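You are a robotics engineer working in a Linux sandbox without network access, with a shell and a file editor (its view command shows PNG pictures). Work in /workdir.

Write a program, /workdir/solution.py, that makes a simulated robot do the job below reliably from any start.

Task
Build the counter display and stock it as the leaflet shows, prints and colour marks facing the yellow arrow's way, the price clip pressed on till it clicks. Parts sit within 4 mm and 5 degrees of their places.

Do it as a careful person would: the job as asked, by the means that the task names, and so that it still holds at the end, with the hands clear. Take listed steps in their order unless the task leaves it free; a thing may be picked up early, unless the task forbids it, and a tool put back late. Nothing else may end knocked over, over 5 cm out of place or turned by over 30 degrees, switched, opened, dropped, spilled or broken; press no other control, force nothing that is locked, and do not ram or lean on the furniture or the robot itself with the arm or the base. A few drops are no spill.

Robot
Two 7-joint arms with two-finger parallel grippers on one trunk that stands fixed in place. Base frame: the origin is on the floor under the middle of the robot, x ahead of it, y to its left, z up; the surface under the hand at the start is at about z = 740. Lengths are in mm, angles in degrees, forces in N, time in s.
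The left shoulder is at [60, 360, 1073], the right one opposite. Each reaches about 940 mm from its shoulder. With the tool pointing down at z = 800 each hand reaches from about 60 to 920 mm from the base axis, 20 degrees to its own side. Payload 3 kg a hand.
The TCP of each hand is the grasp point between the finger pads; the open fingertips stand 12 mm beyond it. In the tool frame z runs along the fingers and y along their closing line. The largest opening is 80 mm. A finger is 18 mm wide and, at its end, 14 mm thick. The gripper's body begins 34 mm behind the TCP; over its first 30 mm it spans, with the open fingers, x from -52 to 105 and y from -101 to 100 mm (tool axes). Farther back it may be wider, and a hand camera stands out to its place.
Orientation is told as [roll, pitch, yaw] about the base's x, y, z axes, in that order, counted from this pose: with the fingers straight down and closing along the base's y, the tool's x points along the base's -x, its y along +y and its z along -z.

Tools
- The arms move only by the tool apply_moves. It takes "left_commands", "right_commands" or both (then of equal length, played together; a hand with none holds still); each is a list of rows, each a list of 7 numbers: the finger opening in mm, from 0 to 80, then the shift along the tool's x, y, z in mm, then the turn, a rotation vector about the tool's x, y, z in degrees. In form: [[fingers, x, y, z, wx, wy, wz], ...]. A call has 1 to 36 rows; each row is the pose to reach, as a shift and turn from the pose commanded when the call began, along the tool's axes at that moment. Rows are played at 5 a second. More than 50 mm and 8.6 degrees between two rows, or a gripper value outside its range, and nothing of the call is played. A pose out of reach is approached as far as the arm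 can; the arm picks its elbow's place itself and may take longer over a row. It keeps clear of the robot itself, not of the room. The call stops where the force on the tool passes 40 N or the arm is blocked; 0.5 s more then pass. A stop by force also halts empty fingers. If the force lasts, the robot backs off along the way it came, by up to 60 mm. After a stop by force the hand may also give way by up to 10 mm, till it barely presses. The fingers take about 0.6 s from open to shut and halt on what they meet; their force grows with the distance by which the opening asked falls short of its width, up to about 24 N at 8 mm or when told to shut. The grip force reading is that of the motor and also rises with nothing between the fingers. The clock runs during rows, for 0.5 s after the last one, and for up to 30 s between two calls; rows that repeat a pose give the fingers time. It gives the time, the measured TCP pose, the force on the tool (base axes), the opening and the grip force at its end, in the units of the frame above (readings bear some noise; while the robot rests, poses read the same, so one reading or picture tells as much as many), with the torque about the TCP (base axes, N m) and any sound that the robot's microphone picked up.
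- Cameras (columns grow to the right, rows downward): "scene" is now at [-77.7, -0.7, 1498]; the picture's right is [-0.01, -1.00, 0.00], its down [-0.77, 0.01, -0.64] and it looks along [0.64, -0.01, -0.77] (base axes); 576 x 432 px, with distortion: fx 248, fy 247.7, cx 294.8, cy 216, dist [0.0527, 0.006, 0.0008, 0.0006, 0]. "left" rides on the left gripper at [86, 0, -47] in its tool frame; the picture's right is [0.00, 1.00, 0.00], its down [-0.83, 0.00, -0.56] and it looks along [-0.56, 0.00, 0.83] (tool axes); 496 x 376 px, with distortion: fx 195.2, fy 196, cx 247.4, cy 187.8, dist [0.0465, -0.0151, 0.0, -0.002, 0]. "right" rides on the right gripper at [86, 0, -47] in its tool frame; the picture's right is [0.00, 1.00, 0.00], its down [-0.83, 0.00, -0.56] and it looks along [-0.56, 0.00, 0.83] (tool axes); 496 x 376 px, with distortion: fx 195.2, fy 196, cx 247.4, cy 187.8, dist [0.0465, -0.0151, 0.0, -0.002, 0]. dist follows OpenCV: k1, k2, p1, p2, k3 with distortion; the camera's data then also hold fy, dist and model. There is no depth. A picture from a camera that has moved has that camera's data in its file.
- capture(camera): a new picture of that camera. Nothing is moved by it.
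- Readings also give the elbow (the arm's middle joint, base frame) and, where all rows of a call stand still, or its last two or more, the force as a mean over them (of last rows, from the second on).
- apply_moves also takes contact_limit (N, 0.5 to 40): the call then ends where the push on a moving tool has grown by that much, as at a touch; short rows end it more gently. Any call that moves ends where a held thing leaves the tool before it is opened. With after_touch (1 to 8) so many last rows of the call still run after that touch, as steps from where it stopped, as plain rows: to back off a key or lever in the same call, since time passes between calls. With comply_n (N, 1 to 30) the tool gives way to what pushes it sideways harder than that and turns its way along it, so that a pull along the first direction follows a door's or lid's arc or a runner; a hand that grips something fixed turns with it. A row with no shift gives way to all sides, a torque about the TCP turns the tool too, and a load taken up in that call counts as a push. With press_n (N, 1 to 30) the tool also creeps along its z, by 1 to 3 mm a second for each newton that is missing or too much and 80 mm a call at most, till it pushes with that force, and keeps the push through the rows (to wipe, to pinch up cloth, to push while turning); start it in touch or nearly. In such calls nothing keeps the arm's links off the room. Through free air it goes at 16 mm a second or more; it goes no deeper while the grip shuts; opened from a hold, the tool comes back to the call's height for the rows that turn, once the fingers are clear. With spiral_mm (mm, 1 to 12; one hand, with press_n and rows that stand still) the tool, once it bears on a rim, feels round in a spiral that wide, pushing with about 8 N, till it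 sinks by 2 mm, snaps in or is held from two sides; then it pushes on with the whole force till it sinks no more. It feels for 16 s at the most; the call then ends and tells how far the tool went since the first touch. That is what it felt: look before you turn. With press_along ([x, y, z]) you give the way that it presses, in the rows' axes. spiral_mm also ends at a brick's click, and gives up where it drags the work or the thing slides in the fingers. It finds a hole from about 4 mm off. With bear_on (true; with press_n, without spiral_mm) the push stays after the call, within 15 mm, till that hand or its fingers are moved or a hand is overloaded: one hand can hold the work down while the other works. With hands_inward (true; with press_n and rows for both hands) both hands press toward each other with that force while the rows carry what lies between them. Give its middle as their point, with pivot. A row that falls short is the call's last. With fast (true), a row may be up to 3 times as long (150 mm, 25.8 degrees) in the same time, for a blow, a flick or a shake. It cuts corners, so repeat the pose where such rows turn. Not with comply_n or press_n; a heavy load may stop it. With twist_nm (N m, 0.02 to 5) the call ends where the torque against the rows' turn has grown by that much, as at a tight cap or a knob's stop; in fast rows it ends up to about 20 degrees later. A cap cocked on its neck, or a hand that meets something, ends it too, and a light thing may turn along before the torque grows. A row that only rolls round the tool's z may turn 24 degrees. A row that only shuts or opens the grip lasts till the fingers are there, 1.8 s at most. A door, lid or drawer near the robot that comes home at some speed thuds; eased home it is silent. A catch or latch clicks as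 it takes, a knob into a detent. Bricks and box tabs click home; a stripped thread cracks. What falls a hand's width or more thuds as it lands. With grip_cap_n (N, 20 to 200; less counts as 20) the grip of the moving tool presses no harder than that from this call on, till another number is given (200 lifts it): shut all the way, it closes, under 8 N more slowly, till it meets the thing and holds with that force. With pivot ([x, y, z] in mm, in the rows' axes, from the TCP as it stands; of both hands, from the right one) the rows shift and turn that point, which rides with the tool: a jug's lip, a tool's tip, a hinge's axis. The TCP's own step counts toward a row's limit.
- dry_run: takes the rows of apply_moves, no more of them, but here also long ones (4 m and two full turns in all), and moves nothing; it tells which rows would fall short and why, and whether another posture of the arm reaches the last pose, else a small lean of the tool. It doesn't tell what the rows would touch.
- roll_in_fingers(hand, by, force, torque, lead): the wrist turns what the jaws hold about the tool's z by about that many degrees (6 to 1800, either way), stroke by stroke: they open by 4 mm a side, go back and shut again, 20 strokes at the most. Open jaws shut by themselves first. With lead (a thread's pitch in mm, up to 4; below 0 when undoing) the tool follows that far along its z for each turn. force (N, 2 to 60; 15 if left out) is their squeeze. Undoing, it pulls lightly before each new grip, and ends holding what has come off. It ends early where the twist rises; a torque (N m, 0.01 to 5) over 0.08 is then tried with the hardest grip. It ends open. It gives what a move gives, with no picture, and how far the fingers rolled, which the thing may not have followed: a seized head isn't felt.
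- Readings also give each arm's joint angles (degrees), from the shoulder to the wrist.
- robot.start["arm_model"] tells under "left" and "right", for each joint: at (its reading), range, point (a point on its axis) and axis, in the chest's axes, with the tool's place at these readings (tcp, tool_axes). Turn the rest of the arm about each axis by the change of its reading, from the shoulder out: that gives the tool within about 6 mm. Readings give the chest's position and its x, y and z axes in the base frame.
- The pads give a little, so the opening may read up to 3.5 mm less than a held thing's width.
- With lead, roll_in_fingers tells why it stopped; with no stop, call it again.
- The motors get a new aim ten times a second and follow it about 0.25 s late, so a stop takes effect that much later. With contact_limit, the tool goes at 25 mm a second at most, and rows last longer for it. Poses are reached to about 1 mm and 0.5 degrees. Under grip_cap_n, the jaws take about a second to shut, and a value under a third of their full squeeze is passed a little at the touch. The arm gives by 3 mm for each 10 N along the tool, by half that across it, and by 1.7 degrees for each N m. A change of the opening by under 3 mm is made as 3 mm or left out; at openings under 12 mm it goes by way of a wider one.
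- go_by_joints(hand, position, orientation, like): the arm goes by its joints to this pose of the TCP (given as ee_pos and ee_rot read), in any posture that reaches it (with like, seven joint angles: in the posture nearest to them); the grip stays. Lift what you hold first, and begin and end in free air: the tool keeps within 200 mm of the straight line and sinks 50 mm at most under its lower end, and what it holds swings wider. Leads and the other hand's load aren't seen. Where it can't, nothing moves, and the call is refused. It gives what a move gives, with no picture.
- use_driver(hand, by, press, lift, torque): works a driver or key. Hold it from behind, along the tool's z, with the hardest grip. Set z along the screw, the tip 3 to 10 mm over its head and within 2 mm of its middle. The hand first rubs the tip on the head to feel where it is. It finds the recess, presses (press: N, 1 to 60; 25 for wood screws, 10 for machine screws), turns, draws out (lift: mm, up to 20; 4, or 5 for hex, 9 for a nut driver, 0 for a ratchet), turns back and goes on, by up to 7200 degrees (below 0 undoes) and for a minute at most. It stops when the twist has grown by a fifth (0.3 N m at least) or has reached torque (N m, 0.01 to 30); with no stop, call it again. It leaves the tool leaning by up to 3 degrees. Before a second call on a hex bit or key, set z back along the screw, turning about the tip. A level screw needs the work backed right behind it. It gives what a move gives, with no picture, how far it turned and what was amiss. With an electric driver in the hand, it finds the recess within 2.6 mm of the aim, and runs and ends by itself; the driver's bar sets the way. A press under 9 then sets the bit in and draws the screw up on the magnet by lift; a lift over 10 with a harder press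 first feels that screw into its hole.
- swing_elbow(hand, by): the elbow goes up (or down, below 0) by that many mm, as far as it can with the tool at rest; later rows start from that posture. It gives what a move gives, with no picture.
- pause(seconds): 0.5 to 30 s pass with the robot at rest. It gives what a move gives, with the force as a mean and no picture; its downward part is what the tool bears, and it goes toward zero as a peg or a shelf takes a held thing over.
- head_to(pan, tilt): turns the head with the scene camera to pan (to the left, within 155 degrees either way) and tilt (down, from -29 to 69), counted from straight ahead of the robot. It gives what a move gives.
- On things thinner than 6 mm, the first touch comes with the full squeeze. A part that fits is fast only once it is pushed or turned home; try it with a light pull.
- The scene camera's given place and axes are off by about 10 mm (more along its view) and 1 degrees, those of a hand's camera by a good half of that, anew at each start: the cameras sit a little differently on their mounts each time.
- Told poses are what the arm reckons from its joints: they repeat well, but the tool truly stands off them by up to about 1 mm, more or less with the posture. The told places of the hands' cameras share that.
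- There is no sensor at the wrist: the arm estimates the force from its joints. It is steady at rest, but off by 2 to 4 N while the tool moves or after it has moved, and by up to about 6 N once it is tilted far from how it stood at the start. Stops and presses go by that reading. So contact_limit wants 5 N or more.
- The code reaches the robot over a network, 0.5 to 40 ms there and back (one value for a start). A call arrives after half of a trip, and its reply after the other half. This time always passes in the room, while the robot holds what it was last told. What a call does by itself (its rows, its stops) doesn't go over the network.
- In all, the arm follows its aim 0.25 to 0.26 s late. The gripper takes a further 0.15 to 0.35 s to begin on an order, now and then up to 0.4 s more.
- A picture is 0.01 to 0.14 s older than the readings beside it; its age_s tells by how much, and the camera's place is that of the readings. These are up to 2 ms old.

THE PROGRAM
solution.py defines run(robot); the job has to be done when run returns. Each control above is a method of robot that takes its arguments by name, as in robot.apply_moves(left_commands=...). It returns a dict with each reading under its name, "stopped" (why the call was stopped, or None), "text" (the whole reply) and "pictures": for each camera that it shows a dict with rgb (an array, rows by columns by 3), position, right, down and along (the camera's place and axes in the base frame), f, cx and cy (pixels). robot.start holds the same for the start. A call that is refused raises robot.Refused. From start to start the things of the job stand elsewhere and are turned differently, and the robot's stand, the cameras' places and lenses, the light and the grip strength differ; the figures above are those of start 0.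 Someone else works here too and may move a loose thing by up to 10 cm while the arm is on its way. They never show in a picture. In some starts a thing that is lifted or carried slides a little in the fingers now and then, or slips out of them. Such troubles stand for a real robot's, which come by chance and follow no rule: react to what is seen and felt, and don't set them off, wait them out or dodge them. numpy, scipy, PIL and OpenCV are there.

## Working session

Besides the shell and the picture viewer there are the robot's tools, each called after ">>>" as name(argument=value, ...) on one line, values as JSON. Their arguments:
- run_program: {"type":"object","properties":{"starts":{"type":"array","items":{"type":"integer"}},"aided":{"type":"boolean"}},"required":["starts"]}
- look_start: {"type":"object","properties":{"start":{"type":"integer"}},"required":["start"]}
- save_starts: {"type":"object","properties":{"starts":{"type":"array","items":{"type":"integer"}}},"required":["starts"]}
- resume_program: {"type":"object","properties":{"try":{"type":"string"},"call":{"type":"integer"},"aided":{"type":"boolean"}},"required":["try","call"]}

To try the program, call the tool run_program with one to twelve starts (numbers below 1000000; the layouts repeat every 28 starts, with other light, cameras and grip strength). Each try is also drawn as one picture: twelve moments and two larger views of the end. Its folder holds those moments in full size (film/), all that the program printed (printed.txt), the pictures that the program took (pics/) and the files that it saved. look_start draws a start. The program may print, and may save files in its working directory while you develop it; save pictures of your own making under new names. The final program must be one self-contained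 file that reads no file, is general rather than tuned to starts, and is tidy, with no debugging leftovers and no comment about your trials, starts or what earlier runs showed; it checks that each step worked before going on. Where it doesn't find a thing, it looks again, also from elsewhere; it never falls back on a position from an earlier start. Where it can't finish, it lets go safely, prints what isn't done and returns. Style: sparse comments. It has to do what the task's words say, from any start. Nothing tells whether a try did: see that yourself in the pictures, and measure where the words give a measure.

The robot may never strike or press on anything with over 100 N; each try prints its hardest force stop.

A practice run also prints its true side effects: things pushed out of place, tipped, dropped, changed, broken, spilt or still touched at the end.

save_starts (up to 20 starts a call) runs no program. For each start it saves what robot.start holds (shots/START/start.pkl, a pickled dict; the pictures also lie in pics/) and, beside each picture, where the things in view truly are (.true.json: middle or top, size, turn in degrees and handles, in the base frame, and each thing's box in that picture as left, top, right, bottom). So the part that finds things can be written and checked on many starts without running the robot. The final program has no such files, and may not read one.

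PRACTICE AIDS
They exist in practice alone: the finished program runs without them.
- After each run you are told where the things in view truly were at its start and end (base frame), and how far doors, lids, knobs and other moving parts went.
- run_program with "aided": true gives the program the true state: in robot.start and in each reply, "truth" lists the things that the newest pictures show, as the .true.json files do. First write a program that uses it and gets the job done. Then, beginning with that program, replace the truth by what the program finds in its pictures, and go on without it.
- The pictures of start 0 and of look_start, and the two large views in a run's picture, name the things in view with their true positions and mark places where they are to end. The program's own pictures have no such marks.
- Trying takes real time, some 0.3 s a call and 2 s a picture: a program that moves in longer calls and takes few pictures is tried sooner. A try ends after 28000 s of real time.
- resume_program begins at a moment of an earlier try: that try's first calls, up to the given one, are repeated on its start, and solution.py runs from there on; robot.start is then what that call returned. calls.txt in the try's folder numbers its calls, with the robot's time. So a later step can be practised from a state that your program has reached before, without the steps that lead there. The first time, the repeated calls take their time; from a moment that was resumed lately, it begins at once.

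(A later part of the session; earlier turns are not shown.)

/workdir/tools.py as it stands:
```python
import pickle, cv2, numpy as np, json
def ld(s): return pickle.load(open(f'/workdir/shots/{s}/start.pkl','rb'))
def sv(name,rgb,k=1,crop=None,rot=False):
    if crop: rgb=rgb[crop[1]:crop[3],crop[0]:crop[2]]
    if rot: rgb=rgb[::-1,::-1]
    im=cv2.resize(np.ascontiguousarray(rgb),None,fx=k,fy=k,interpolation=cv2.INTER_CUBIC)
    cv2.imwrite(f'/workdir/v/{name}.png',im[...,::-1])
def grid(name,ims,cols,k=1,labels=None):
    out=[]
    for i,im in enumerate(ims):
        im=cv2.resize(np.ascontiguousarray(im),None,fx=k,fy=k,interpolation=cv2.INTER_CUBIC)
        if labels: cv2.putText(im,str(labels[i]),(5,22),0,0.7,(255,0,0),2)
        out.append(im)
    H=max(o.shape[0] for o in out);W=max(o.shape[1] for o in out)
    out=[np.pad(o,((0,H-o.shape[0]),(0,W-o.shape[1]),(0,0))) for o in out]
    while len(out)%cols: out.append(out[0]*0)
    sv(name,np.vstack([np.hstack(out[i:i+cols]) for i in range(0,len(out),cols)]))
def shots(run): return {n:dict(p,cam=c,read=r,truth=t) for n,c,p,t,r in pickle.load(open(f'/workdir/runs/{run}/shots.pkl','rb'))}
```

```bash
cd /workdir && cat src/f_cell.py
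```

```text
# ---------------------------------------------------------------- moving about

class Trouble(Exception):
    """A step can't go on as planned."""


class Moved(Exception):
    """A thing is not where it was thought to be."""

    def __init__(self, thing, how):
        super().__init__(f'the {thing.name} {how}')
        self.thing = thing


class Cell:
    """The robot, the things known to be around it, and ways of moving among them."""

    def __init__(self, robot):
        self.robot = robot
        self.left, self.right = self.arms = [Arm(name, robot.start) for name in ('left', 'right')]
        self.things = []
        self.sounds = []
        self.table = ConvexHull(rectangle(200, 1000, -750, 750))
        edge = max(600, *(arm.pose[0, 3] for arm in self.arms)) - 410
        self.bench = Thing('bench', bench_shape(), frame(edge, -200, TABLE))

    def other(self, arm):
        return self.right if arm is self.left else self.left

    def note(self, reply):
        self.sounds += [line for line in reply['text'].split('\n') if line.startswith('heard')]
        for arm in self.arms:
            arm.read(reply)
        return reply['stopped']

    def rows(self, arm, poses):
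        rows, last = [], np.zeros(3)
        for pose in poses:
            row = untwist(inv(arm.aim) @ pose)
            around = row[3:] * (1 - 360 / max(np.linalg.norm(row[3:]), 1e-6))
            last = min(row[3:], around, key=lambda turn: np.linalg.norm(turn - last))
            rows.append([float(v) for v in (arm.asked, *row[:3], *last)])
        return {f'{arm.name}_commands': rows}

    def move(self, arm, *poses, step=45.0, rest=1, bearing=False, **options):
        """Goes straight from pose to pose. Gives why it stopped, if it did."""
        way = []
        for start, end in zip([arm.aim, *poses], poses):
            way += arm.steps([start, end], step, 8.0) + [end] * rest
        while way:
            count = sum(1 for _ in itertools.takewhile(lambda pose: apart(arm.aim, pose)[1] < 150, way[:36]))
            part, way = way[:count], way[count:]
            stopped = self.note(self.robot.apply_moves(**self.rows(arm, part), **options))
            shift, turn = apart(part[-1], arm.pose)
            if not stopped and not bearing and (shift > 4 or turn > 2.5):
                stopped = 'fell short'
            # The pose commanded is not told, so it is tracked, and in free air drawn toward the pose measured.
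            if stopped:
                arm.aim, arm.moves = arm.pose, 0
            else:
                arm.moves += not bearing
                arm.aim = part[-1] if bearing else between(part[-1], arm.pose, max(0.2, 1 / arm.moves))
            if stopped and arm.held:
                self.note(self.robot.pause(seconds=0.5))
            self.check_grip()
            if stopped:
                return stopped
        return None

    def check_grip(self):
        for arm in self.arms:
            if arm.held and arm.opening < max(0.45 * arm.width, arm.width - 7):
                raise Moved(arm.release(), 'has left the fingers')

    def fingers(self, arm, opening):
        arm.asked = opening
        self.note(self.robot.apply_moves(**self.rows(arm, [arm.aim] * 2)))

    def in_reach(self, arm, poses):
        way = arm.steps([arm.aim, *poses], 2000, 70)
        try:
            return 'fall short' not in self.robot.dry_run(**self.rows(arm, way[:36]))['text']
        except self.robot.Refused:
            return False

    def obstacles(self, *without):
        return blocks_of([self.bench] + [t for t in self.things if t not in without])

    def around(self, arm, *without):
        """All that an arm has to keep clear of."""
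        other = self.other(arm)
        things = [t for t in self.things if t not in (arm.held, other.held, *without)]
        return blocks_of([self.bench, *things, *self.body(other)])

    def body(self, arm):
        return [arm.hand(), arm.forearm(arm.joints)] + [arm.held] * bool(arm.held)

    def clearance(self, arm, poses, obstacles, opening=None, load=None, enough=-np.inf):
        """The least gap of a hand and its load, a (thing, grip), on the way through some poses."""
        least, skip = np.inf, 0
        for pose in [poses[0], *arm.steps(poses, 5.0, 2.0)]:
            skip -= 1
            if skip < 0:
                moving = [arm.hand(pose, opening)] + ([load[0].at(pose @ load[1])] if load else [])
                gap = gap_between(blocks_of(moving), obstacles)
                least, skip = min(least, gap), int((gap - 12) / 8)
                if least < enough:
                    break
        return least

    def routes(self, arm, start, goal, obstacles, opening=None, load=None):
        """Free ways between two poses: straight, or up, across and down, or else grown at random from both ends."""
        def free(need, *poses):
            return self.clearance(arm, poses, obstacles, opening, load, need) >= need

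        def passable(*way):
            return free(14, *way) and all(arm.posture(pose)[0] is not None for pose in arm.steps([way[0], *way], 90, 45))

        def rises(end, need, lowest):
            ups = (arm.eased(at_height(end, height)) for height in np.arange(lowest, 1290, 18))
            return itertools.takewhile(lambda up: free(min(3, need), end, up), ups)

        first, last = (self.clearance(arm, [end], obstacles, opening, load) - 0.6 for end in (start, goal))
        need = min(14, first, last)
        if (need > 7 or apart(start, goal)[0] < 25) and free(need, start, goal):
            yield [goal]
        lowest = max(start[2, 3], goal[2, 3]) + 5
        for up, over in zip(rises(start, first, lowest), rises(goal, last, lowest)):
            middle = arm.steps([up, over], np.linalg.norm((up - over)[:3, 3]) / 1.9 + 1, 400)[0]
            out = (middle[:3, 3] - arm.shoulder) * [1, 1, 0]
            for way in ([up, over], [up, shifted(middle, out * (480 / np.linalg.norm(out) - 1)), over]):
                if passable(*way):
                    yield [*way, goal]
        random = np.random.default_rng(0)
        trees = [[[end]] + [[end, up] for up in rises(end, need, end[2, 3] + 20)] for end, need in ((start, first), (goal, last))]
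        for side in (0, 1) * 120:
            way = trees[side][random.integers(len(trees[side]))]
            pose = tool(*random.normal(way[-1][:3, 3], (110, 110, 50)),
                        *random.normal(arm.angles(way[-1]) * [1, 0.6, 0.3], (35, 10, 0)))
            if pose[0, 3] > 280 and passable(way[-1], pose):
                trees[side].append([*way, pose])
                mate = min(trees[1 - side], key=lambda other: np.dot(apart(other[-1], pose), (1, 2)))
                if passable(pose, mate[-1]):
                    yield [*way, pose, *mate[::-1]][::1 - 2 * side][1:]

    def travel(self, arm, goal, **options):
        """Takes a hand, with what it holds, to a pose by a free way."""
        other = self.other(arm)
        self.make_room(arm, [goal])
        for remedy in (None, self.park, self.raise_elbow):
            if remedy:
                remedy(other if remedy == self.park else arm)
            load = arm.held and (arm.held, arm.grip)
            for way in itertools.islice(self.routes(arm, arm.aim, goal, self.around(arm), load=load), 4):
                if self.in_reach(arm, way):
                    stopped = self.move(arm, *way, **options)
                    if not stopped:
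                        return
                    if stopped != 'fell short':
                        raise Trouble(f'the {arm.name} hand was stopped on its way: {stopped}')
                    break
        raise Trouble(f'there is no free way for the {arm.name} hand')

    def raise_elbow(self, arm):
        try:
            self.note(self.robot.swing_elbow(hand=arm.name, by=200))
        except self.robot.Refused:
            pass

    def make_room(self, arm, poses):
        """Parks the other arm if it is near these poses."""
        other = self.other(arm)
        mine = [arm.hand(pose, 80) for pose in poses] + [arm.held.at(pose @ arm.grip) for pose in poses if arm.held]
        mine += [arm.forearm(joints) for joints, _ in map(arm.posture, poses) if joints is not None]
        if gap_between(blocks_of(mine), blocks_of(self.body(other))) < 18:
            self.park(other)

    def park(self, arm, first=True):
        """Takes an empty hand out of the way, if need be after the other, and straightens its arm's posture."""
        goal = tool(430, 570 * arm.side, 1140)
        if arm.held or apart(arm.aim, goal)[0] < 10:
            return
        ways = itertools.islice(self.routes(arm, arm.aim, goal, self.around(arm)), 4)
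        if not any(self.in_reach(arm, way) and not self.move(arm, *way) for way in ways) and first:
            self.park(self.other(arm), False)
            return self.park(arm, False)
        if arm.pose[2, 3] > 1100 and arm.pose[1, 3] * arm.side > 330 and self.twisted(arm):
            try:
                self.note(self.robot.go_by_joints(hand=arm.name, position=goal[:3, 3].tolist(), orientation=[0, 0, 0],
                                                  like=arm.posture(goal)[0].tolist()))
                arm.aim, arm.moves = arm.pose, 0
            except self.robot.Refused:
                pass

    def twisted(self, arm):
        return abs(arm.joints[2]) > 35

    def picture(self, arm):
        picture = self.robot.capture(camera=arm.name)['pictures'][arm.name]
        other = self.other(arm)
        arm.settle(camera_pose(picture) @ inv(arm.camera))
        return View(picture, arm.name, arm.mount, [arm.hand(), other.hand(), other.forearm(other.joints)], self.table)

    def viewpoints(self, arm, points, distance, azimuth=None, dip=55, either=False, extra=(), keep_off=()):
        """Free hand poses that show these points, the best first. Extra things count as being there."""
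        target = (points.min(0) + points.max(0)) / 2
        extra = list(extra)
        there = [t for t in self.things if t.name not in [e.name for e in extra]] + extra
        obstacles = blocks_of([self.bench, *there, *keep_off])
        options = []
        for turn, down, far in itertools.product(range(0, 360, 15), (20, 30, 42, 55, 68, 80), (1.0, 1.2, 1.45, 1.75, 2.1)):
            off = 0 if azimuth is None else abs(wrap(turn - azimuth))
            off = min(off, 180 - off) if either else off
            options.append(((off / 45) ** 2 + ((down - dip) / 30) ** 2 + 2.5 * (far - 1), turn, down, far))
        found = []
        for cost, turn, down, far in sorted(options):
            if len(found) > 5 and cost > found[2][0]:
                break
            pose = watching(target, distance * far, turn, down)
            joints, strain = arm.posture(pose)
            hand = arm.hand(pose, 80)
            if strain > 2 or gap_between(blocks_of([hand, arm.forearm(joints, 115)]), obstacles) < 22:
                continue
            eye = apply(pose, CAMERA)
            span = np.linalg.norm(points - eye, axis=1)
            rays = (points - eye) / span[:, None]
            local = rays @ frame(0, 0, 0, turn, down)[:3, :3]
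            shown = (abs(local[:, 1:]) < local[:, :1] * [1.15, 0.87]).all(1) & (cast(eye, rays, [*there, hand])[0] > span - 5)
            found.append((cost + strain + 7 * (1 - shown.mean()) + apart(arm.aim, pose)[1] / 400, pose))
            found.sort(key=lambda option: option[0])
        return [pose for _, pose in found]

    def aim_at(self, arm, points, distance, **wishes):
        """Takes a hand to a good place for a picture of these points."""
        for pose in self.viewpoints(arm, np.asarray(points), distance, **wishes)[:4]:
            try:
                if arm.asked < 80:
                    self.fingers(arm, 80)
                return self.travel(arm, pose, rest=2)
            except Trouble:
                continue
        raise Trouble(f'the {arm.name} hand finds no place to look from')

    def look(self, arm, points, distance, **wishes):
        self.aim_at(arm, points, distance, **wishes)
        return self.picture(arm)
```

```bash
cd /workdir && cat src/g_survey.py
```

```text
# ---------------------------------------------------------------- knowing where things are

RACKED = {'brace': frame(0, -35), 'header': frame(), 'near wing': frame(0, 35, 0, -90), 'far wing': frame(0, 70, 0, -90),
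          'topper': frame(-80, -90, 36)}
IN_RACK = {'brace': (2, 0.5, 0, 1, 0, 0.3), 'header': (2, 0.5, 0, 1, 0, 0.3), 'near wing': (0.5, 2, 0, 0, 1, 0.3),
           'far wing': (0.5, 2, 0, 0, 1, 0.3), 'topper': (2, 0.7, 0.4, 1.5, 1.5, 1), 'clip': (3, 0.5, 0.4, 1.5, 0, 0.4)}
ON_FIN = frame(55, -90, 29.5)
HOLES = [(x, -70) for x in (-99, -33, 33, 99)] + [(x, -128) for x in (-112, -56, 0, 56, 112)]
ANYWHERE = (np.array([520.0, 0.0]), 800.0)
OVERVIEWS = [[(455, 230, 0, 14), (455, -230, 0, 14), (480, 90, 70, -4)],
             [(480, -90, -70, -4), (540, 330, 0, 5), (540, -330, 0, 5)],
             [(380, 120, 30, -4), (380, -120, -30, -4), (540, 150, 100, 0)]]
Find = collections.namedtuple('Find', 'merit share support pose')


class Part(Thing):
    """A thing with its telling materials, the ways it can lie and the turns that leave its outline alike."""

    def __init__(self, name, shape, keys=(), rests=((0, 0),), twins=()):
        super().__init__(name, shape, None)
        self.keys, self.rests = keys, lying(shape, *rests)
        self.host = self.play = self.merit = None
        self.sure, self.askew, self.reviewed = True, False, False
        self.usual, self.round = shape, name.endswith('serum')
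        self.hollow = name.endswith(('tier', 'cream', 'lip balm'))
        middle = frame(*shape.middle)
        self.twins = [frame()] + [middle @ turn @ inv(middle) for turn in twins]

    def resting(self, pose):
        return any(abs(pose[2, :3] - rest[2, :3]).max() < 0.1 for rest in self.rests)

    def alike(self, pose):
        """The poses with the same outline as this one in which it can rest."""
        poses = [pose @ twin for twin in self.twins]
        return poses if self.askew else list(filter(self.resting, poses)) or [pose]

    def freedom(self, scale=1.0):
        """How it may have moved: within its play where something holds it, else along the top it stands on."""
        if self.host:
            return Free([self], np.multiply(self.play, scale))
        return loosely(self, 2 * scale, 1.5 * scale, self.askew)


def all_parts():
    half, flip = frame(yaw=180), frame(pitch=180)
    quarters = [frame(yaw=yaw) for yaw in (90, 180, 270)]
    flat = ON_SIDES[:2]
    parts = [Part('base', base_shape(), ['yellow'], twins=quarters), Part('rack', rack_shape()), Part('tray', tray_shape()),
             Part('leaflet', leaflet_shape()), Part('brace', brace_shape(), ['wood'], flat, [flip]),
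             Part('header', header_shape(), ['card'], flat, [half, flip, half @ flip]),
             Part('near wing', wing_shape(), ['teal'], ON_SIDES[2:]), Part('far wing', wing_shape(), ['teal'], ON_SIDES[2:]),
             Part('topper', topper_shape(), ['red'], flat, [frame(pitch=pitch) for pitch in (90, 180, 270)]),
             Part('clip', clip_shape(), ['clip', 'price'], flat, [flip])]
    for kind in STEPS:
        parts.append(Part(f'{kind} tier', tier_shape(kind), ['white'], twins=[half]))
        turns = {'cream': [half], 'serum': [], 'lip balm': quarters}[kind]
        twins = turns + [flip] + [flip @ turn for turn in turns]
        rests = [(0, 0)] + ON_SIDES[:1 if kind == 'serum' else 4]
        parts += [Part(f'{colour} {kind}', goods_shape(kind, colour), [colour], rests, twins) for colour in POCKETS]
    return {part.name: part for part in parts}


def grid_of(pose, xs, ys, zs):
    return apply(pose, list(itertools.product(xs, ys, zs)))


class Survey(Cell):
    """Finds the things and keeps track of them."""

    def __init__(self, robot):
        super().__init__(robot)
        self.part = all_parts()
        self.base, self.rack, self.tray, self.clip = (self.part[name] for name in ('base', 'rack', 'tray', 'clip'))
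        self.header, self.brace = self.part['header'], self.part['brace']
        self.wings = [self.part['near wing'], self.part['far wing']]
        self.tiers = [self.part[f'{kind} tier'] for kind in ('cream', 'lip balm', 'serum')]

    def put(self, thing, pose, host=None, play=None):
        thing.pose, thing.host, thing.play, thing.askew = pose, host, play, False
        if thing not in self.things:
            self.things.append(thing)

    def forget(self, *things):
        self.things = [t for t in self.things if t not in things]

    def with_contents(self, thing):
        return [thing] + [t for t in self.things if t.host is thing]

    def freedoms(self, things, scale=1.0):
        """Each thing may move in its own way, and with what holds it."""
        hosts = {t.host or t for t in things}
        return ([on_table(self.with_contents(host), 2 * scale, scale) for host in self.things if host in hosts]
                + [thing.freedom(scale) for thing in things if thing.host or thing.askew])

    def floor(self, places):
        """The height of the table, or of a plate on it, at some places."""
        heights = np.full(len(places), TABLE)
        for thing in (self.rack, self.tray, self.base):
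            if thing in self.things:
                local = apply(inv(thing.pose), np.c_[places, heights])[:, :2]
                over = (abs(local - thing.shape.centres[0, :2]) < thing.shape.halves[0, :2] + 7).all(1)
                heights[over] = TABLE + 2 * thing.shape.halves[0, 2]
        return heights

    def rate(self, thing, pose, evidence, rough=True):
        """Fits a thing from a guess, and tells how well the pictures bear it out."""
        trial = thing.at(pose)
        views = [e.view for e in evidence if e.view.inside(e.view.project(trial.middle), -40)] or [evidence[0].view]
        near = [t for t in self.things if t is not thing
                and np.linalg.norm(t.middle - trial.middle) < t.shape.radius + thing.shape.radius + 120]
        if rough:
            fit(views, [trial], [loosely(trial, 6, 7, thing.askew)], near, (8, 3), 200)
        support, count = fit(views, [trial], [loosely(trial, 1, 1, thing.askew)], near, (2.5,), 0)[trial]
        gained, area = sum(e.gain(trial) for e in evidence)
        return Find(max(gained + 14 * (support - 0.2) * count, 0) * support, gained / (area + 20), support, trial.pose)

    def turnings(self, thing, pose, evidence):
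        """How well each way round fits a thing in this place, the best first."""
        return sorted((self.rate(thing, p, evidence, False) for p in thing.alike(pose)), key=lambda find: -find.merit)

    def search(self, thing, evidence, where=ANYWHERE, guesses=(), floor=None):
        """The likeliest pose of a thing."""
        floor = floor or self.floor
        poses = [*guesses, *candidates(evidence, thing.shape, thing.keys, thing.rests, floor, *where)]
        finds = [self.rate(thing, pose, evidence) for pose in poses]
        for number, find in enumerate(finds[len(guesses):], len(guesses)):
            trial = thing.at(find.pose)
            sunk = floor(trial.middle[None, :2])[0] - trial.corners[:, 2].min()
            if abs(sunk) > 2:
                ray = trial.middle - evidence[0].eye
                finds[number] = max(find._replace(merit=0.8 * find.merit), self.rate(
                    thing, shifted(find.pose, ray * sunk / min(ray[2], -30)), evidence), key=lambda find: find.merit)
        finds.sort(key=lambda find: -find.merit)
        finds = [turned for find in finds[:2] for turned in self.turnings(thing, find.pose, evidence)]
        log('  search',thing.name,sorted([(int(f.merit),round(float(f.support),2)) for f in finds])[::-1][:4])
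        return max(finds, key=lambda find: find.merit, default=Find(0, 0, 0, None))

    def search_tumbled(self, thing, evidence, where, guesses):
        """The likeliest pose of a thing that may lie in any way, as long as it rests on something."""
        obstacles = self.obstacles(thing)

        def weighed(finds):
            gaps = (gap_between(blocks_of([thing.at(find.pose)]), obstacles) for find in finds)
            return sorted((find._replace(merit=find.merit / (1 + max(0, abs(gap) - 2) / 8)) for find, gap in zip(finds, gaps)),
                          key=lambda find: -find.merit)

        thing.askew = True
        poses = [*guesses, *candidates(evidence, thing.shape, thing.keys, thing.rests, self.floor, *where, True)]
        finds = weighed([self.rate(thing, pose, evidence) for pose in poses])
        finds = weighed([self.rate(thing, pose, evidence) for find in finds[:2] for pose in thing.alike(find.pose)])
        log('  tumbled',thing.name,[(int(f.merit),round(float(f.support),2)) for f in finds][:4])
        return max(finds, key=lambda find: find.merit, default=Find(0, 0, 0, None))

    def find(self, thing, evidence, where=ANYWHERE, guesses=(), fallen=False):
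        """Finds a thing in some views. One that may have fallen is taken to lie askew if that fits plainly better."""
        thing.askew = False
        found = flat = self.search(thing, evidence, where, () if fallen else guesses)
        if fallen:
            tumbled = self.search_tumbled(thing, evidence, where, guesses)
            found = tumbled if tumbled.merit > 1.2 * flat.merit else flat
        if found.support < 0.3 or found.support + found.share < 0.55 or found.merit < 150:
            return False
        log('  found',thing.name,'%.0f %.2f %.2f'%found[:3],pstr(found.pose),'askew'*(found is not flat))
        self.put(thing, found.pose)
        thing.askew, thing.merit = found is not flat, found.merit
        self.turn_right(thing, evidence)
        for e in evidence:
            e.gain(thing, keep=True)
        return True

    def tell_apart(self, tiers, views):
        """Tiers differ only by their pockets: gives each of their places to the kind that fits it best."""
        places = [tier.pose for tier in tiers]
        self.forget(*tiers)
        best = {}
        for i, place in enumerate(places):
            evidence = self.evidence(views, place[:3, 3], 2)
            best.update({(tier, i): self.turnings(tier, place, evidence)[0] for tier in tiers})
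            log('  kinds',[int(best[t,i].merit) for t in tiers])
        order = max(itertools.permutations(range(len(tiers))),
                    key=lambda order: sum(best[pair].merit for pair in zip(tiers, order)))
        for pair in zip(tiers, order):
            self.put(pair[0], best[pair].pose)
            pair[0].sure = True

    def find_furniture(self, views):
        """The table, the base, the racks and the leaflet, roughly."""
        self.things, self.table = [], table_outline(views)
        for view in views:
            view.table = self.table
        stocked = joined((self.rack.shape, frame()), *((self.part[name].shape, pose) for name, pose in RACKED.items()))
        filled = joined((self.tray.shape, frame()), *((tier.shape, frame(0, 66 * i)) for i, tier in enumerate(self.tiers)))
        for thing, whole, contents in (
                (self.tray, Part('', filled, ['wood']), {tier: frame(0, 66 * i) for i, tier in enumerate(self.tiers)}),
                (self.base, self.base, {}),
                (self.rack, Part('', stocked, ['red', 'plate', 'teal', 'wood']), {self.part[name]: pose for name, pose in RACKED.items()})):
            best = max((self.search(whole, [Evidence(view, self.things)], floor=lambda xy: np.full(len(xy), TABLE))
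                        for view in views), key=lambda find: find.merit)
            if best.support < 0.28 or best.merit < 900:
                return False
            self.put(thing, best.pose)
            for part, pose in contents.items():
                self.put(part, thing.pose @ pose, *((thing, IN_RACK[part.name]) if thing is self.rack else ()))
        self.bench.pose = frame(*self.tray.pose[:2, 3] - [228, 0], TABLE)
        self.find_leaflet(views)
        return True

    def find_leaflet(self, views):
        """Its foot is a long line that faces the robot, with paper behind it and none before it or past its ends."""
        leaflet = self.part['leaflet']
        along = np.linspace(-200, 200, 13)
        paper = [(x, y, 5 + 1.684 * y) for x in along for y in (5, 40)]
        bare = [(x, -12, 0) for x in along] + [(x, y, 5 + 1.684 * y) for x in (-228, 228) for y in (5, 20, 40)]
        weights = np.r_[np.full(len(paper), 1 / len(paper)), np.full(len(bare), -1 / len(bare))]
        places = np.mgrid[500:1100:8, -700:700:16, TABLE:TABLE + 1].reshape(3, -1).T
        found = []
        for view in views:
            evidence = Evidence(view, self.things)
            pale = agreement(evidence.seen, logarithm(0.8 * PALETTE[MATERIAL['paper']])) * (evidence.known < 0.4)
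            pale = np.where(evidence.depth > 0, pale, 0.3)
            for yaw in range(-129, -50, 3):
                pixels = view.project(places[:, None] + apply(frame(yaw=yaw), paper + bare))
                scores = np.where(view.inside(pixels), pale[evidence.cells(pixels)], 0.3) @ weights
                found.append((scores.max(), view, frame(*places[scores.argmax()], yaw)))
        _, view, pose = max(found, key=lambda f: f[0])
        self.put(leaflet, pose @ frame(0, 0, 5, roll=-30.7))
        r=fit([view], [leaflet], [on_table([leaflet], 8, 2, pose[:3, 3])], self.things)
        log('leaflet %.2f %.2f'%(_,r[leaflet][0]),pstr(leaflet.pose))

    def mount_roughly(self, arm, views):
        """Finds how a hand's camera sits on its mount, from views of the base at different turns of the wrist."""
        base, start = self.base, self.base.pose
        for view in views:
            fit([view], [base], [Free([view], [7, 7, 9, 0.7, 0.7, 0.7])], self.things, (18, 7, 3), 1500)

        def misses(values):
            about = start @ frame(values[6], values[7], 0, values[8]) @ inv(start)
            errors = [untwist(inv(view.told @ twist(values[:6])) @ about @ view.pose) for view in views]
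            return np.r_[(np.array(errors) * [1, 1, 1, 4, 4, 4]).ravel(), values * [0.1, 0.1, 0.1, 1.5, 1.5, 1.5, 0.1, 0.1, 0.2]]

        values = least_squares(misses, np.zeros(9), loss='soft_l1').x
        log('mount',arm.name,values,abs(misses(values)).max().round(1))
        base.pose = start @ frame(values[6], values[7], 0, values[8])
        arm.mount = twist(values[:6])
        for view in views:
            view.pose = view.told @ arm.mount

    def mount_finely(self, views):
        """Fits both cameras' mounts and the larger things together."""
        things = [t for t in self.things if t.name != 'leaflet']
        for thing in (self.rack, self.tray):
            group = self.with_contents(thing)
            fit(views, group, [on_table(group, 7, 1.5)], self.things, (12, 4))
        mounts = [Free([v for v in views if v.camera == arm.name], [2, 2, 2, 0.5, 0.5, 0.5]) for arm in self.arms]
        wobbles = [Free([view], [0.25, 0.25, 0.25, 0.04, 0.04, 0.04]) for view in views]
        r=fit(views, things, mounts + wobbles + self.freedoms(things), self.things, (4, 3, 2.5), 0)
        for arm, free in zip(self.arms, mounts):
            arm.mount = arm.mount @ twist(free.value)
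            log('mount',arm.name,untwist(arm.mount),free.value)
        log(' '.join('%s %.2f'%(t.name,r[t][0]) for t in things),pstr(self.base.pose))

    def find_parts(self, views):
        """The tiers, the clip and the goods."""
        guesses = [tier.pose for tier in self.tiers]
        self.forget(*self.tiers)
        evidence = self.evidence(views, self.tray.middle)
        found = [tier for tier in self.tiers if self.find(tier, evidence, guesses=guesses)]
        self.mount_finely(views)
        self.tell_apart(found, views)
        on_fin = self.rack.pose @ ON_FIN
        self.find(self.clip, self.evidence(views, on_fin[:3, 3]), (self.rack.middle, 350), [on_fin])
        if self.clip in self.things and self.clip.pose[2, 2] > 0.9:
            self.put(self.clip, self.clip.pose, self.rack, IN_RACK['clip'])
        evidence = self.evidence(views, apply(self.tray.pose, [70, -100, 40]))
        goods = [self.part[f'{colour} {kind}'] for kind in ('cream', 'serum', 'lip balm') for colour in POCKETS]
        for thing in goods * 2:
            if thing not in self.things:
                holes = [thing.at(self.tray.pose @ frame(x, y)) for x, y in HOLES]
                hole = max(holes, key=lambda trial: sum(e.gain(trial)[0] for e in evidence))
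                self.find(thing, evidence, guesses=[hole.pose])

    def evidence(self, views, place, count=3):
        """What the views that best show a place have to tell."""
        def remoteness(view):
            pixel = view.project(place)
            return np.linalg.norm(view.pose[:3, 3] - place) + np.linalg.norm(pixel - view.centre)

        return [Evidence(view, self.things) for view in sorted(views, key=remoteness)[:count]]

    def turn_right(self, thing, evidence):
        """Turns a thing the way round that fits best, and notes whether that is beyond doubt."""
        gains = sorted(((sum(e.gain(thing.at(pose))[0] for e in evidence), pose) for pose in thing.alike(thing.pose)),
                       key=lambda option: -option[0])
        log('  turns',thing.name,[int(g[0]) for g in gains[:4]])
        thing.pose = gains[0][1]
        thing.sure = len(gains) < 2 or gains[0][0] - gains[1][0] > 30 + 0.01 * gains[0][0]

    def examine(self, thing):
        """Looks closely at a loose thing, from more sides till it is plain which way round it lies."""
        arm = self.free_arm(thing.middle)
        ahead = heading(thing.middle - arm.shoulder)
        along = heading(thing.pose[:, np.argmax((thing.shape.high - thing.shape.low) * (abs(thing.pose[2, :3]) < 0.7))])
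        along += 180 * (abs(wrap(along - ahead)) > 90)
        views, askew = [], thing.askew
        for turn in (0, 180, 90, -90):
            views.append(self.look(arm, thing.corners, 110 + thing.shape.radius, azimuth=along + turn, dip=45))
            if askew and len(views) < 2:
                continue
            self.forget(thing)
            evidence = [Evidence(view, self.things) for view in views]
            if not self.find(thing, evidence, (thing.middle, 130), [thing.pose], askew):
                raise Moved(thing, 'is not where it was')
            if thing.sure:
                break
        thing.sure = True

    def free_arm(self, place):
        arm = self.left if place[1] > 0 else self.right
        return self.other(arm) if arm.held else arm

    def review(self, thing):
        """Two close views of the faces of a thing that stands upright."""
        arm = self.free_arm(thing.middle)
        ahead = heading(thing.pose[:, (thing.shape.high - thing.shape.low)[:2].argmin()])
        return [self.look(arm, thing.corners, 130 + thing.shape.radius, azimuth=ahead + turn, dip=40, either=True)
                for turn in (-30, 30)]

    def still_there(self, thing):
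        """Whether a second look shows a thing in what holds it."""
        things = [thing, thing.host]
        support, _ = fit(self.review(thing), things, self.freedoms(things, 1.5), self.things, (8, 3))[thing]
        log('  still there',thing.name,'%.2f'%support)
        thing.reviewed = support > 0.35
        return thing.reviewed

    def scan(self, place, height):
        """Two views of the table around a place, from above whatever of this height may be there."""
        arm, views, area = self.free_arm(place), [], frame(*place, TABLE)
        unknown = Thing('unknown', Shape([box(-150, 150, -150, 150, 0, height, 'white')]), area)
        for turn in (-45, 45):
            try:
                views.append(self.look(arm, grid_of(area, (-120, 0, 120), (-120, 0, 120), [20]), 260, dip=68,
                                       azimuth=heading(place - arm.shoulder[:2]) + turn, keep_off=[unknown]))
            except Trouble:
                continue
        return [Evidence(view, self.things) for view in views]

    def look_for(self, thing):
        """Searches around where a thing was last seen, then all over the table. A faint likeness is tried last."""
        if thing.host and thing in self.things and self.still_there(thing):
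            return
        places = [] if thing.pose is None else [thing.middle[:2]]
        rest = [self.tray.pose[:2, 3] + shift for shift in itertools.product((-60, 200), range(-250, 751, 250))]
        places += sorted(rest, key=lambda place: np.linalg.norm(place - (places or rest)[0]))
        contents = {t: inv(thing.pose) @ t.pose for t in self.things if t.host is thing}
        whole = thing
        if contents:
            whole = Part(thing.name, joined((thing.shape, frame()), *((t.shape, pose) for t, pose in contents.items())),
                         ['yellow', 'teal'])
        self.forget(thing, *contents)
        finds = []
        for count, place in enumerate(places, 1):
            evidence = self.scan(place, 205 if contents or thing in self.wings else 110)
            if evidence and self.find(whole, evidence, (place, 230), fallen=not contents and len(evidence) > 1):
                finds.append((whole.merit, whole.pose, whole.askew))
                finds.sort(key=lambda find: find[0])
                self.forget(whole)
            while finds and (finds[-1][0] > 700 or count in (4, len(places))):
                _, pose, askew = finds.pop()
                self.put(thing, pose)
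                thing.askew = askew
                for t, within_it in contents.items():
                    self.put(t, pose @ within_it, thing, t.play)
                try:
                    return None if contents else self.examine(thing)
                except Moved:
                    continue
        raise Trouble(f'the {thing.name} is not to be seen')

    def survey(self):
        for arm in self.arms:
            self.move(arm, at_height(arm.aim, max(arm.aim[2, 3], 1125)))
        views = []
        for places in OVERVIEWS:
            for x, y, yaw, pitch in places:
                arm = self.left if y > 0 else self.right
                self.travel(arm, tool(x, y, 1120, yaw, pitch))
                views.append(self.picture(arm))
            if self.find_furniture(views):
                break
        else:
            raise Trouble('the base, the rack or the tray is not to be seen')
        self.overviews = views[:]
        self.put(Part('goods', Shape([box(-150, 330, -260, 170, 0, 95, 'white')])), self.tray.pose)
        unknown = self.things[-1]
        for arm in self.arms:
            ahead = heading(self.base.middle - arm.shoulder)
            near = [self.look(arm, grid_of(self.base.pose, (-110, 0, 110), (-100, 0, 100), [38]), 230,
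                              azimuth=ahead + turn * arm.side, dip=dip) for turn, dip in ((60, 62), (-30, 75), (-120, 62))]
            views += near
            if arm is self.left:
                cards = np.vstack([grid_of(self.rack.pose, (-120, 0, 120), [y], [z])
                                   for y, z in ((-170, 0), (-125, 1), (-60, 1), (-35, 56), (0, 100))])
                views += [self.look(arm, cards, 230, azimuth=heading(self.rack.pose[:, 0]) + turn, dip=dip)
                          for turn, dip in ((60, 55), (0, 75))]
            else:
                for xs, ys, azimuth, dip in (((-120, 120), (0, 132), 0, 75), ((-120, 250), (-200, 0), 0, 70),
                                             ((0, 250), (-200, 100), 80, 60)):
                    views.append(self.look(arm, grid_of(self.tray.pose, xs, ys, [100]), 220, azimuth=azimuth, dip=dip))
            self.forget(unknown)
            self.mount_roughly(arm, near)
            self.put(unknown, unknown.pose)
        self.forget(unknown)
        for view in views:
            view.pose = view.told @ (self.left if view.camera == 'left' else self.right).mount
        self.find_parts(views)
```

```bash
cd /workdir && cat why.py kin.py kk.sh an.py lg.sh last.py xd.py x3.py; ls runs 2>/dev/null | tail -5; ls | head -80
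```

```text
from dev import *
import sys
def why(J,t,goal,pose=None):
    pairs=J.pairs(t); pose=t.pose if pose is None else pose; ob=J.obstacles(t)
    print(t.name,pstr(pose),'->',pstr(goal))
    for nm,P in(('pick',pose),('place',goal)):
        C=collections.defaultdict(list)
        for n,(a,g) in pairs.items():
            H=P@g.pose; k=(a.name[0],int(round(heading((g.pose@DOWN)[:,0]))))
            gap=J.clearance(a,[H,raised(H,55)],ob,g.opening)
            if H[2,2]>-.55: continue
            if gap<1.2:
                hb=blocks_of([a.hand(H,g.opening)]); C[k].append('x'+min((gap_between(hb,blocks_of([o])),o.name) for o in J.things+[J.bench] if o is not t)[1][:6]); continue
            s=max(a.posture(H)[1],a.posture(raised(H,55))[1]); C[k].append('ik' if s==np.inf else 'strain' if s>4 else 'OK')
        for k,v in C.items(): print(' ',nm,k,dict(collections.Counter(v)))
if __name__=='__main__':
    J=offline(sys.argv[1],sys.argv[2]); t,seat=list(J.steps())[int(sys.argv[3])]; why(J,t,seat.goal()); P=J.plans(t,seat.goal()); print([(p.arm.name[0],round(p.cost,1)) for p in P][:12])
# kinematic dry simulation of the whole job from a saved state
from dev import *
import sys,traceback
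class KRobot:
    class Refused(Exception): pass
    def way(s,kw):
        h='left' if 'left_commands' in kw else 'right'; a=getattr(s.J,h)
        return a,[a.aim@twist(r[1:]) for r in kw[h+'_commands']],kw[h+'_commands'][-1][0]
    def dry_run(s,**kw):
        a,P,_=s.way(kw); ob=blocks_of(s.J.body(s.J.other(a)))
        for p in a.steps([a.aim,*P],80,40):
            j,st=a.posture(p)
            if j is None or np.hypot(*(p[:2,3]-s.J.other(a).shoulder[:2]))<215 or gap_between(blocks_of([a.forearm(j)]),ob)<-10: log('#dry short'); return {'text':'fall short'}
        return {'text':''}
    def apply_moves(s,**kw):
        a,P,o=s.way(kw); s.n+=1; j=a.posture(P[-1])[0]
        if j is None: log('  NOTE unreachable',a.name,pstr(P[-1]@DOWN))
        else: a.joints=j
        a.settle(P[-1]); a.opening=o if o else (a.width if a.held else s.J.expect); return {'stopped':None}
    def swing_elbow(s,**k): return {'stopped':None}
    def go_by_joints(s,**k): return {'stopped':None}
class KJob(Job):
    expect=0
    def note(s,r): return r['stopped']
    def picture(s,a): return None
    def recheck(s,*a): pass
    def sight(s,*a): return 0
    def examine(s,t): t.sure=True
    def in_place(s,*a): return True
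    def twisted(s,a): return False
    def press_home(s,a): return True
    def close_on(s,t,a,g): s.expect=g.width-.5; r=Job.close_on(s,t,a,g); s.expect=0; return r
    def lower(s,a,pose,slow,limit,up=UP):
        d={5:7 if slow[0][1]==12 else 3.5,6:4,8:2 if len(slow)==2 else 0}[limit]; s.move(a,shifted(pose,d*up)); return d
    def inspect(s): pass
    def look_for(s,t): raise Trouble('notseen')
def _fit(views,things,*a,**k): return {t:(1,100) for t in things}
class _V:
    told=np.eye(4)
def kin(run,tag=0,start=None,edit=None):
    import dev; dev.fit=_fit
    J=offline(run,tag); J.__class__=KJob; KJob.picture=lambda s,a:_V(); R=KRobot(); R.J=J; R.n=0; J.robot=R; LOG.clear(); t0=time.time(); out=[]
    for a in J.arms: a.settle(a.aim); a.joints=a.posture(a.aim)[0] if a.posture(a.aim)[0] is not None else a.joints
    if edit: edit(J)
    for i,(t,seat) in enumerate(J.steps()):
        if i<(tag if start is None else start): continue
        k=len(LOG); err=''
        try: J.install(t,seat)
        except Exception as e:
            err='!!%s:%s(%s)'%(t.name,e,'<'.join(f.name for f in traceback.extract_tb(e.__traceback__)[:0:-1]))
            for a in J.arms:
                if a.held: a.release()
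            J.put(t,seat.goal(),J.base,seat.play)
        L=LOG[k:]; pl=[l.split(' (')[0].split()[1:] for l in L if l.startswith('  plan')]
        out.append('+'.join(('H' if p[0]=='header' and t.name!='header' else '')+p[-2][0]+'%.0f'%float(p[-1]) for p in pl)+('?w' if any('no watcher' in l for l in L) else '')+('?u' if any('unreach' in l for l in L) else '')+err)
    print(run,' '.join(out),'%.0fs'%(time.time()-t0),flush=True); return J
if __name__=='__main__':
    for r in sys.argv[1:]: kin(r)
#!/bin/bash
cd /workdir; export OMP_NUM_THREADS=1; printf '%s\n' "$@" | xargs -P2 -n1 python kin.py 2>&1 | sed 's/there is no way to take the/NOWAY/g' | cut -c1-400
# anomalies only
import sys,glob,re
for pre in sys.argv[1:]:
  for d in sorted(glob.glob(f'/workdir/runs/{pre}*')):
    try: L=open(d+'/log.txt').read().split('\n')
    except: print(d,'no log'); continue
    print('#####',d.split('/')[-1]); step='survey'; ev=[]; t=0
    def flush():
        if ev: print(' ',step,'|','; '.join(ev)[:420])
    for l in L:
        m=re.search(r' t(\d+) n',l)
        if m: t=m.group(1)
        if l.startswith('== step'): flush(); ev=[]; step=l[8:].replace('call ','@'); continue
        if l.startswith(('FAIL','DONE')): ev.insert(0,l[:130]+' t'+str(t))
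        elif l.startswith('  plan') and any('DROP' in e for e in ev): ev.append('plan '+' '.join(l.split(' (')[0].split()[-3:]))
        elif l.startswith('  DROP'): ev.append('DROP')
        elif 'left the fingers' in l and ev and ev[-1]=='DROP': pass
        elif 'MOVED' in l or 'no watcher' in l or 'set down' in l or 'NOTE' in l: ev.append(l.strip())
        elif 'lowered' in l:
            if float(l.split()[-1])>2.5: ev.append('left '+l.split()[-1])
        elif l.startswith('#') and 'dry' not in l[:12]:
            if 'heard' in l and 'snap' not in l and not (ev and ev[-1]=='DROP'): ev.append(l.split()[0]+' '+l[l.index('heard'):][:50])
            elif re.search(r'stopped|short|blocked',l) and not re.search(r"contact_limit': [568]\}",l): ev.append(l.split()[0]+' '+l[l.rindex(']')+1:].strip()[:70])
        elif l.startswith('  sight'):
            v=[float(x) for x in l[l.index('[')+1:l.index(']')].split()]; s=float(l[l.index(']'):].split('/')[0].split()[-1])
            if max(map(abs,v[:3]))>3 or max(map(abs,v[3:]))>3.5 or s<.35: ev.append('slid %s %.2f'%(' '.join('%.0f'%x for x in v),s))
        elif l.startswith('  recheck'):
            v=[float(x) for x in l[l.index('[')+1:l.index(']')].split()]; s=float(l[:l.index('[')].split()[-1])
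            if max(map(abs,v[:3]))>3 or s<.35: ev.append('rechk %s %.2f'%(' '.join('%.0f'%x for x in v),s))
        elif l.startswith('  sits'):
            v=[float(x) for x in l[l.index('[')+1:l.index(']')].split()]
            if max(v[:3])>2.5 or max(v[3:])>3.5: ev.append('sits %s'%(' '.join('%.0f'%x for x in v)))
    flush()
#!/bin/bash
f=$(ls -d runs/$1*)/log.txt
grep -v -E "^#[0-9]+ (dry every|capture)" $f | awk '/dry.*short/{n++; next} {if(n){print "  (" n " short dry runs)"; n=0}} !/^#/ || /stopped|heard|short|swing|go_by/' | sed -E "s/\{'contact_limit': ([0-9]+)\} stopped in (row [0-9]+).*/cl\1 STOP \2/; s/array//g; s/  +/ /g" | cut -c1-${2:-190}
from dev import *
import sys,re
run,tag,name=sys.argv[1:4]; J=offline(run,tag); t=J.part[name]; N=len(glob.glob(f'runs/{run}/p[0-9]*.pkl')); k=int(sys.argv[4]) if len(sys.argv)>4 else 3
end=pickle.load(open(f'runs/{run}/state_{tag}.pkl','rb'))['np']
V=[mkview(p,getattr(J,p['cam']).mount,table=J.table) for p in (pic(run,i) for i in range(end-k,end))]
grid('a',[zoom(v,[t],J.things,t.middle,110,2) for v in V],3,1)

_lift=Job.lift; _rng=np.random.default_rng(SEED); _dropped=set()
def _lift2(J,arm):
    _lift(J,arm); t=arm.held
    if t.name in _dropped or not any(t.name.endswith(d) for d in DROP): return
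    _dropped.add(t.name); seat=dict(J.steps())[t]
    try: way=next(J.routes(arm,arm.aim,raised(seat.goal(),seat.depth+HOVER)@inv(arm.grip),J.around(arm),load=(t,arm.grip)))
    except StopIteration: way=[raised(arm.aim,100)]
    P=arm.steps([arm.aim,*way],15,8); k=min(len(P)-1,int(_rng.uniform(5,13))); J.move(arm,*P[:k+1],rest=0)
    log('  DROP',t.name,pstr(t.pose)); J.fingers(arm,min(80,arm.width+8)); J.fingers(arm,0); J.check_grip()
Job.lift=_lift2
def run(robot):
    J=Job(Spy(robot).fill() if RESUME else Spy(robot))
    if RESUME: load_state(J,'/workdir/runs/%s/state_%d.pkl'%RESUME); J.robot.n+=2
    else: J.survey()
    for i,(thing,seat) in enumerate(J.steps()):
        if RESUME and i<RESUME[1]: continue
        if i>STOP: break
        save_state(J,i); log('== step',i,thing.name,'call',J.robot.n)
        try: J.install(thing,seat)
        except Exception as e:
            log('FAIL',repr(e),' < '.join('%s:%d'%(f.name,f.lineno) for f in traceback.extract_tb(e.__traceback__)[::-1])); save_state(J,100+i)
            if i in(1,2,4,5,6,16) or any(a.held for a in J.arms): break
def run(robot):
    J=Job(Spy(robot).fill() if RESUME else Spy(robot))
    try:
        if RESUME: load_state(J,'/workdir/runs/%s/state_%d.pkl'%RESUME); J.robot.n+=2
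        else: J.survey()
        for i,(thing,seat) in enumerate(J.steps()):
            if RESUME and i<RESUME[1]: continue
            if i>STOP: break
            save_state(J,i); log('== step',i,thing.name,'call',J.robot.n)
            J.install(thing,seat)
        else:
            save_state(J,50); log('== step 50 inspect call',J.robot.n)
            log('NOTE inspect',[t.name for t in J.inspect()])
            J.stand_down(); log('DONE')
    except Exception as e: log('FAIL',repr(e),' < '.join('%s:%d'%(f.name,f.lineno) for f in traceback.extract_tb(e.__traceback__)[::-1])); save_state(J,99)
033_start5
034_start10
034_start26
034_start27
034_start5
an.py
ba.py
base0.py
build.py
cal0.pkl
cfg.py
dev.py
devrun.py
devstate.py
ed.py
final_try1.py
kin.py
kk.sh
last.py
lg.sh
meas.py
o1.txt
o2.txt
pics
runs
shots
solution.py
src
src_bak1
start0
t1.pkl
t1.py
t10.py
t11.py
t12.py
t13.py
t14.py
t15.py
t16.py
t17.py
t18.py
t19.py
t2.py
t20.py
t21.py
t22.py
t23.py
t24.py
t25.py
t26.py
t27.py
t28.py
t29.py
t3.py
t30.py
t31.py
t32.py
t33.py
t34.py
t4.py
t5.py
t6.py
t7.py
t8.py
t9.py
tools.py
v
why.py
x1.py
x2.py
x3.py
x4.py
x5.py
xd.py
xs.py
```

```bash
cd /workdir && cat dev.py | head -80; ./lg.sh 034_start26 170 | tail -30; ls runs/034_start26 | grep state
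```

```text
import warnings; warnings.filterwarnings('ignore','Gimbal')
import glob, pickle, time, json
from tools import sv, grid, shots, ld
for f in sorted(glob.glob('/workdir/src/[a-y]_*.py')): exec(compile(open(f).read(),f,'exec'))
np.set_printoptions(precision=2,suppress=True,linewidth=170)
T0=ConvexHull(rectangle(200,1000,-750,750))
def tpose(r,h): return frame(*r[h+'_ee_pos'],*r[h+'_ee_rot'][::-1])@DOWN
def mkview(p,mount=None,read=None,cam=None,table=None):
    r=read or p['read']; cam=cam or p['cam']
    hands=[Thing(h,hand_shape(round(r[h+'_grip_width'])),tpose(r,h)) for h in('left','right')]
    return View(p,cam,np.eye(4) if mount is None else mount,hands,table or T0)
def overlay(v,things,others=(),k=2,crop=None,flip=True):
    e=Edges(v,things,[o for o in others if o not in things],3,2.0)
    im=cv2.resize(np.clip(v.image,0,255).astype('u1'),None,fx=k,fy=k,interpolation=cv2.INTER_CUBIC)
    m=(e.strength*np.exp(-.5*(e.place/.8)**2)).max(1,initial=0)
    for p,q in zip(e.pixels,m): cv2.circle(im,tuple(int(round(c)) for c in (p+.5)*k-.5),0 if k<3 else 1,(0,255,0) if q>.3 else (255,0,0),-1)
    if crop is not None: im=im[int(crop[1]*k):int(crop[3]*k),int(crop[0]*k):int(crop[2]*k)]
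    return im[::-1,::-1] if flip and v.camera!='scene' else im
def render(v,things):
    px=np.mgrid[0:v.size[1],0:v.size[0]].reshape(2,-1).T[:,::-1].astype(float)
    d,o,m,f=cast(v.pose[:3,3],v.rays(px),things+v.hands)
    return shade(m,f).reshape(v.size[1],v.size[0],3).astype('u1'),m.reshape(v.size[::-1]),f[:,2].reshape(v.size[::-1])
def pstr(P):
    r=Rotation.from_matrix(P[:3,:3]).as_euler('xyz',degrees=True)
    return '(%.1f %.1f %.1f | yaw %.2f p %.2f r %.2f)'%(*P[:3,3],r[2],r[1],r[0])
def fitdims(builder,kw,things,views,others,iters=3,prior=1.5):
    """fit builder's keyword dims given poses"""
    kw=dict(kw); names=list(kw)
    for it in range(iters):
        sh=[builder(i,**kw) for i in range(len(things))]
        for t,s in zip(things,sh): t.shape=s
        sets=[Edges(v,things,[o for o in others if o not in things],4,2.5) for v in views]
        J=[]
        alt=[[builder(i,**dict(kw,**{n:kw[n]+ (.002 if abs(kw[n])<1 and kw[n]!=0 else .05)})) for i in range(len(things))] for n in names]
        for e in sets:
            j=np.zeros((len(e.owner),len(names)))
            for i,t in enumerate(things):
                r=e.owner==i
                for k in range(len(names)):
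                    en=alt[k][i].ends[e.edge[r]]; P=en[:,0]+e.share[r,None]*(en[:,1]-en[:,0])
                    j[r,k]=((e.view.project(apply(t.pose,P))-e.pixels[r])*e.normal[r]).sum(1)/.05*prior
            J.append(j)
        st,m,inf=settle(np.vstack(J),np.vstack([e.strength for e in sets]),np.vstack([e.place for e in sets]),np.zeros(len(names)),np.zeros(len(names)),3)
        for n,s in zip(names,st): kw[n]+=s*prior*(.04 if abs(kw[n])<1 and kw[n]!=0 else 1)
    for i,t in enumerate(things): t.shape=builder(i,**kw)
    print(things[0].name,', '.join('%s=%.2f(%.2f)'%(n,kw[n],s) for n,s in zip(names,np.sqrt(np.diag(np.linalg.inv(inf)))*prior)),'match %.2f'%m.mean())
    return kw
def defaults(f):
    import inspect
    return {k:p.default for k,p in inspect.signature(f).parameters.items() if p.default is not inspect._empty}
LOG=[]
def log(*a): LOG.append(' '.join(map(str,a)))
class Fake:
    class Refused(Exception): pass
    def __init__(s,st): s.start=st
    def dry_run(s,**k): return {'text':''}
def truth(s): return json.load(open(f'/workdir/shots/{s%28}/pics/000_scene.true.json'))['things']
def off(P,mid,T,name):
    c=[t for t in T if t['name']==name]; m=apply(P,mid)
    if not c: return None
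    t=min(c,key=lambda t:np.linalg.norm(m-t['centre'])); return np.r_[m-t['centre'],wrap(heading(P[:,0])-t['yaw'])]
def pics(run): return [pickle.load(open(f,'rb')) for f in sorted(glob.glob(f'/workdir/runs/{run}/p[0-9]*.pkl'))]
def pic(run,i): return pickle.load(open(f'/workdir/runs/{run}/p{i:03d}.pkl','rb'))
def show(run,idx,cols=4,k=.7,name='a'): grid(name,[pic(run,i)['rgb'][::-1,::-1] for i in idx],cols,k,labels=list(idx))

def offline(run,tag,last=None):
    run=glob.glob(f'/workdir/runs/{run}*')[0]
    st=pickle.load(open(f'{run}/state_{tag}.pkl','rb')); s0=ld(0)
    start={**s0,**st.get('last',{}),**(last or {})}
    J=Job(Fake(start))
    for n,p,h,pl,*su in st['things']: J.put(J.part[n],p,h and J.part[h],pl); J.part[n].askew=(su+[False,False])[1]
    L=J.part['leaflet']
    if L.pose[2,2]>.99: L.pose=L.pose@frame(0,0,5,roll=-30.7)
    for a,s in zip(J.arms,st['arms']): a.mount,a.camera,a.asked,a.aim,a.moves=s
    for a,(n,g,w) in zip(J.arms,st.get('held',[])): a.held,a.grip,a.width=n and J.part[n],g,w
    J.overviews=[]; J.table=st.get('table',J.table); J.bench.pose=frame(*J.tray.pose[:2,3]-[228,0],TABLE)
    for a,(im,p) in zip(J.arms,st['over']):
        v=View(s0['pictures'][a.name],a.name,np.eye(4),[],J.table); v.image,v.pose=im,p; J.overviews.append(v)
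    return J
def sight_state(run,n):
 MOVED the cream tier is not where it was
 search cream tier [(0, 0.07), (0, 0.06), (0, 0.03), (0, 0.03)]
 tumbled cream tier [(0, 0.06), (0, 0.07), (0, 0.08), (0, 0.14)]
 search cream tier [(1, 0.04), (0, 0.27), (0, 0.07), (0, 0.0)]
 tumbled cream tier [(0, 0.18), (0, 0.05), (0, 0.05), (0, 0.06)]
 search cream tier [(632, 0.79), (505, 0.62), (0, 0.12), (0, 0.08)]
 tumbled cream tier [(0, 0.12), (0, 0.07), (0, 0.66), (0, 0.17)]
 found cream tier 632 0.56 0.79 (653.0 92.6 743.0 | -93.9 0.0 0.0) 
 turns cream tier [209, 70]
 search cream tier [(155, 0.19), (0, 0.14), (0, 0.04), (0, 0.03)]
 tumbled cream tier [(0, 0.09), (0, 0.1), (0, 0.24), (0, 0.36)]
 search cream tier [(25, 0.14), (23, 0.16), (22, 0.15), (18, 0.11)]
 search cream tier [(498, 0.83), (420, 0.72), (0, 0.0), (0, 0.0)]
 tumbled cream tier [(0, 0.05), (0, 0.04), (0, 0.61), (0, 0.65)]
 found cream tier 499 0.68 0.83 (658.4 164.6 743.0 | -93.7 0.0 0.0) 
 turns cream tier [121, 66]
 search cream tier [(0, 0.05), (0, 0.03), (0, 0.01), (0, 0.0)]
 tumbled cream tier [(0, 0.08), (0, 0.15), (0, 0.04), (0, 0.03)]
 search cream tier [(0, 0.04), (0, 0.03), (0, 0.02), (0, 0.01)]
 tumbled cream tier [(41, 0.03), (24, 0.02), (20, 0.02), (0, 0.01)]
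 search cream tier [(4, 0.34), (3, 0.33), (3, 0.33), (3, 0.3)]
 tumbled cream tier [(0, 0.0), (0, 0.0), (0, 0.06), (0, 0.19)]
 search cream tier [(56, 0.13), (39, 0.13), (0, 0.1), (0, 0.09)]
 tumbled cream tier [(163, 0.11), (136, 0.2), (0, 0.06), (0, 0.04)]
 search cream tier [(31, 0.06), (30, 0.06), (0, 0.05), (0, 0.04)]
 tumbled cream tier [(0, 0.02), (0, 0.34), (0, 0.0), (0, 0.0)]
 search cream tier [(22, 0.38), (20, 0.37), (17, 0.4), (13, 0.37)]
 tumbled cream tier [(0, 0.0), (0, 0.01), (0, 0.12), (0, 0.06)]
 search cream tier [(26, 0.23), (22, 0.22), (16, 0.19), (15, 0.17)]
FAIL Trouble('the cream tier is not to be seen') look_for:1631 < install:2459 < run:2562
state_0.pkl
state_1.pkl
state_106.pkl
state_2.pkl
state_3.pkl
state_4.pkl
state_5.pkl
state_6.pkl
```

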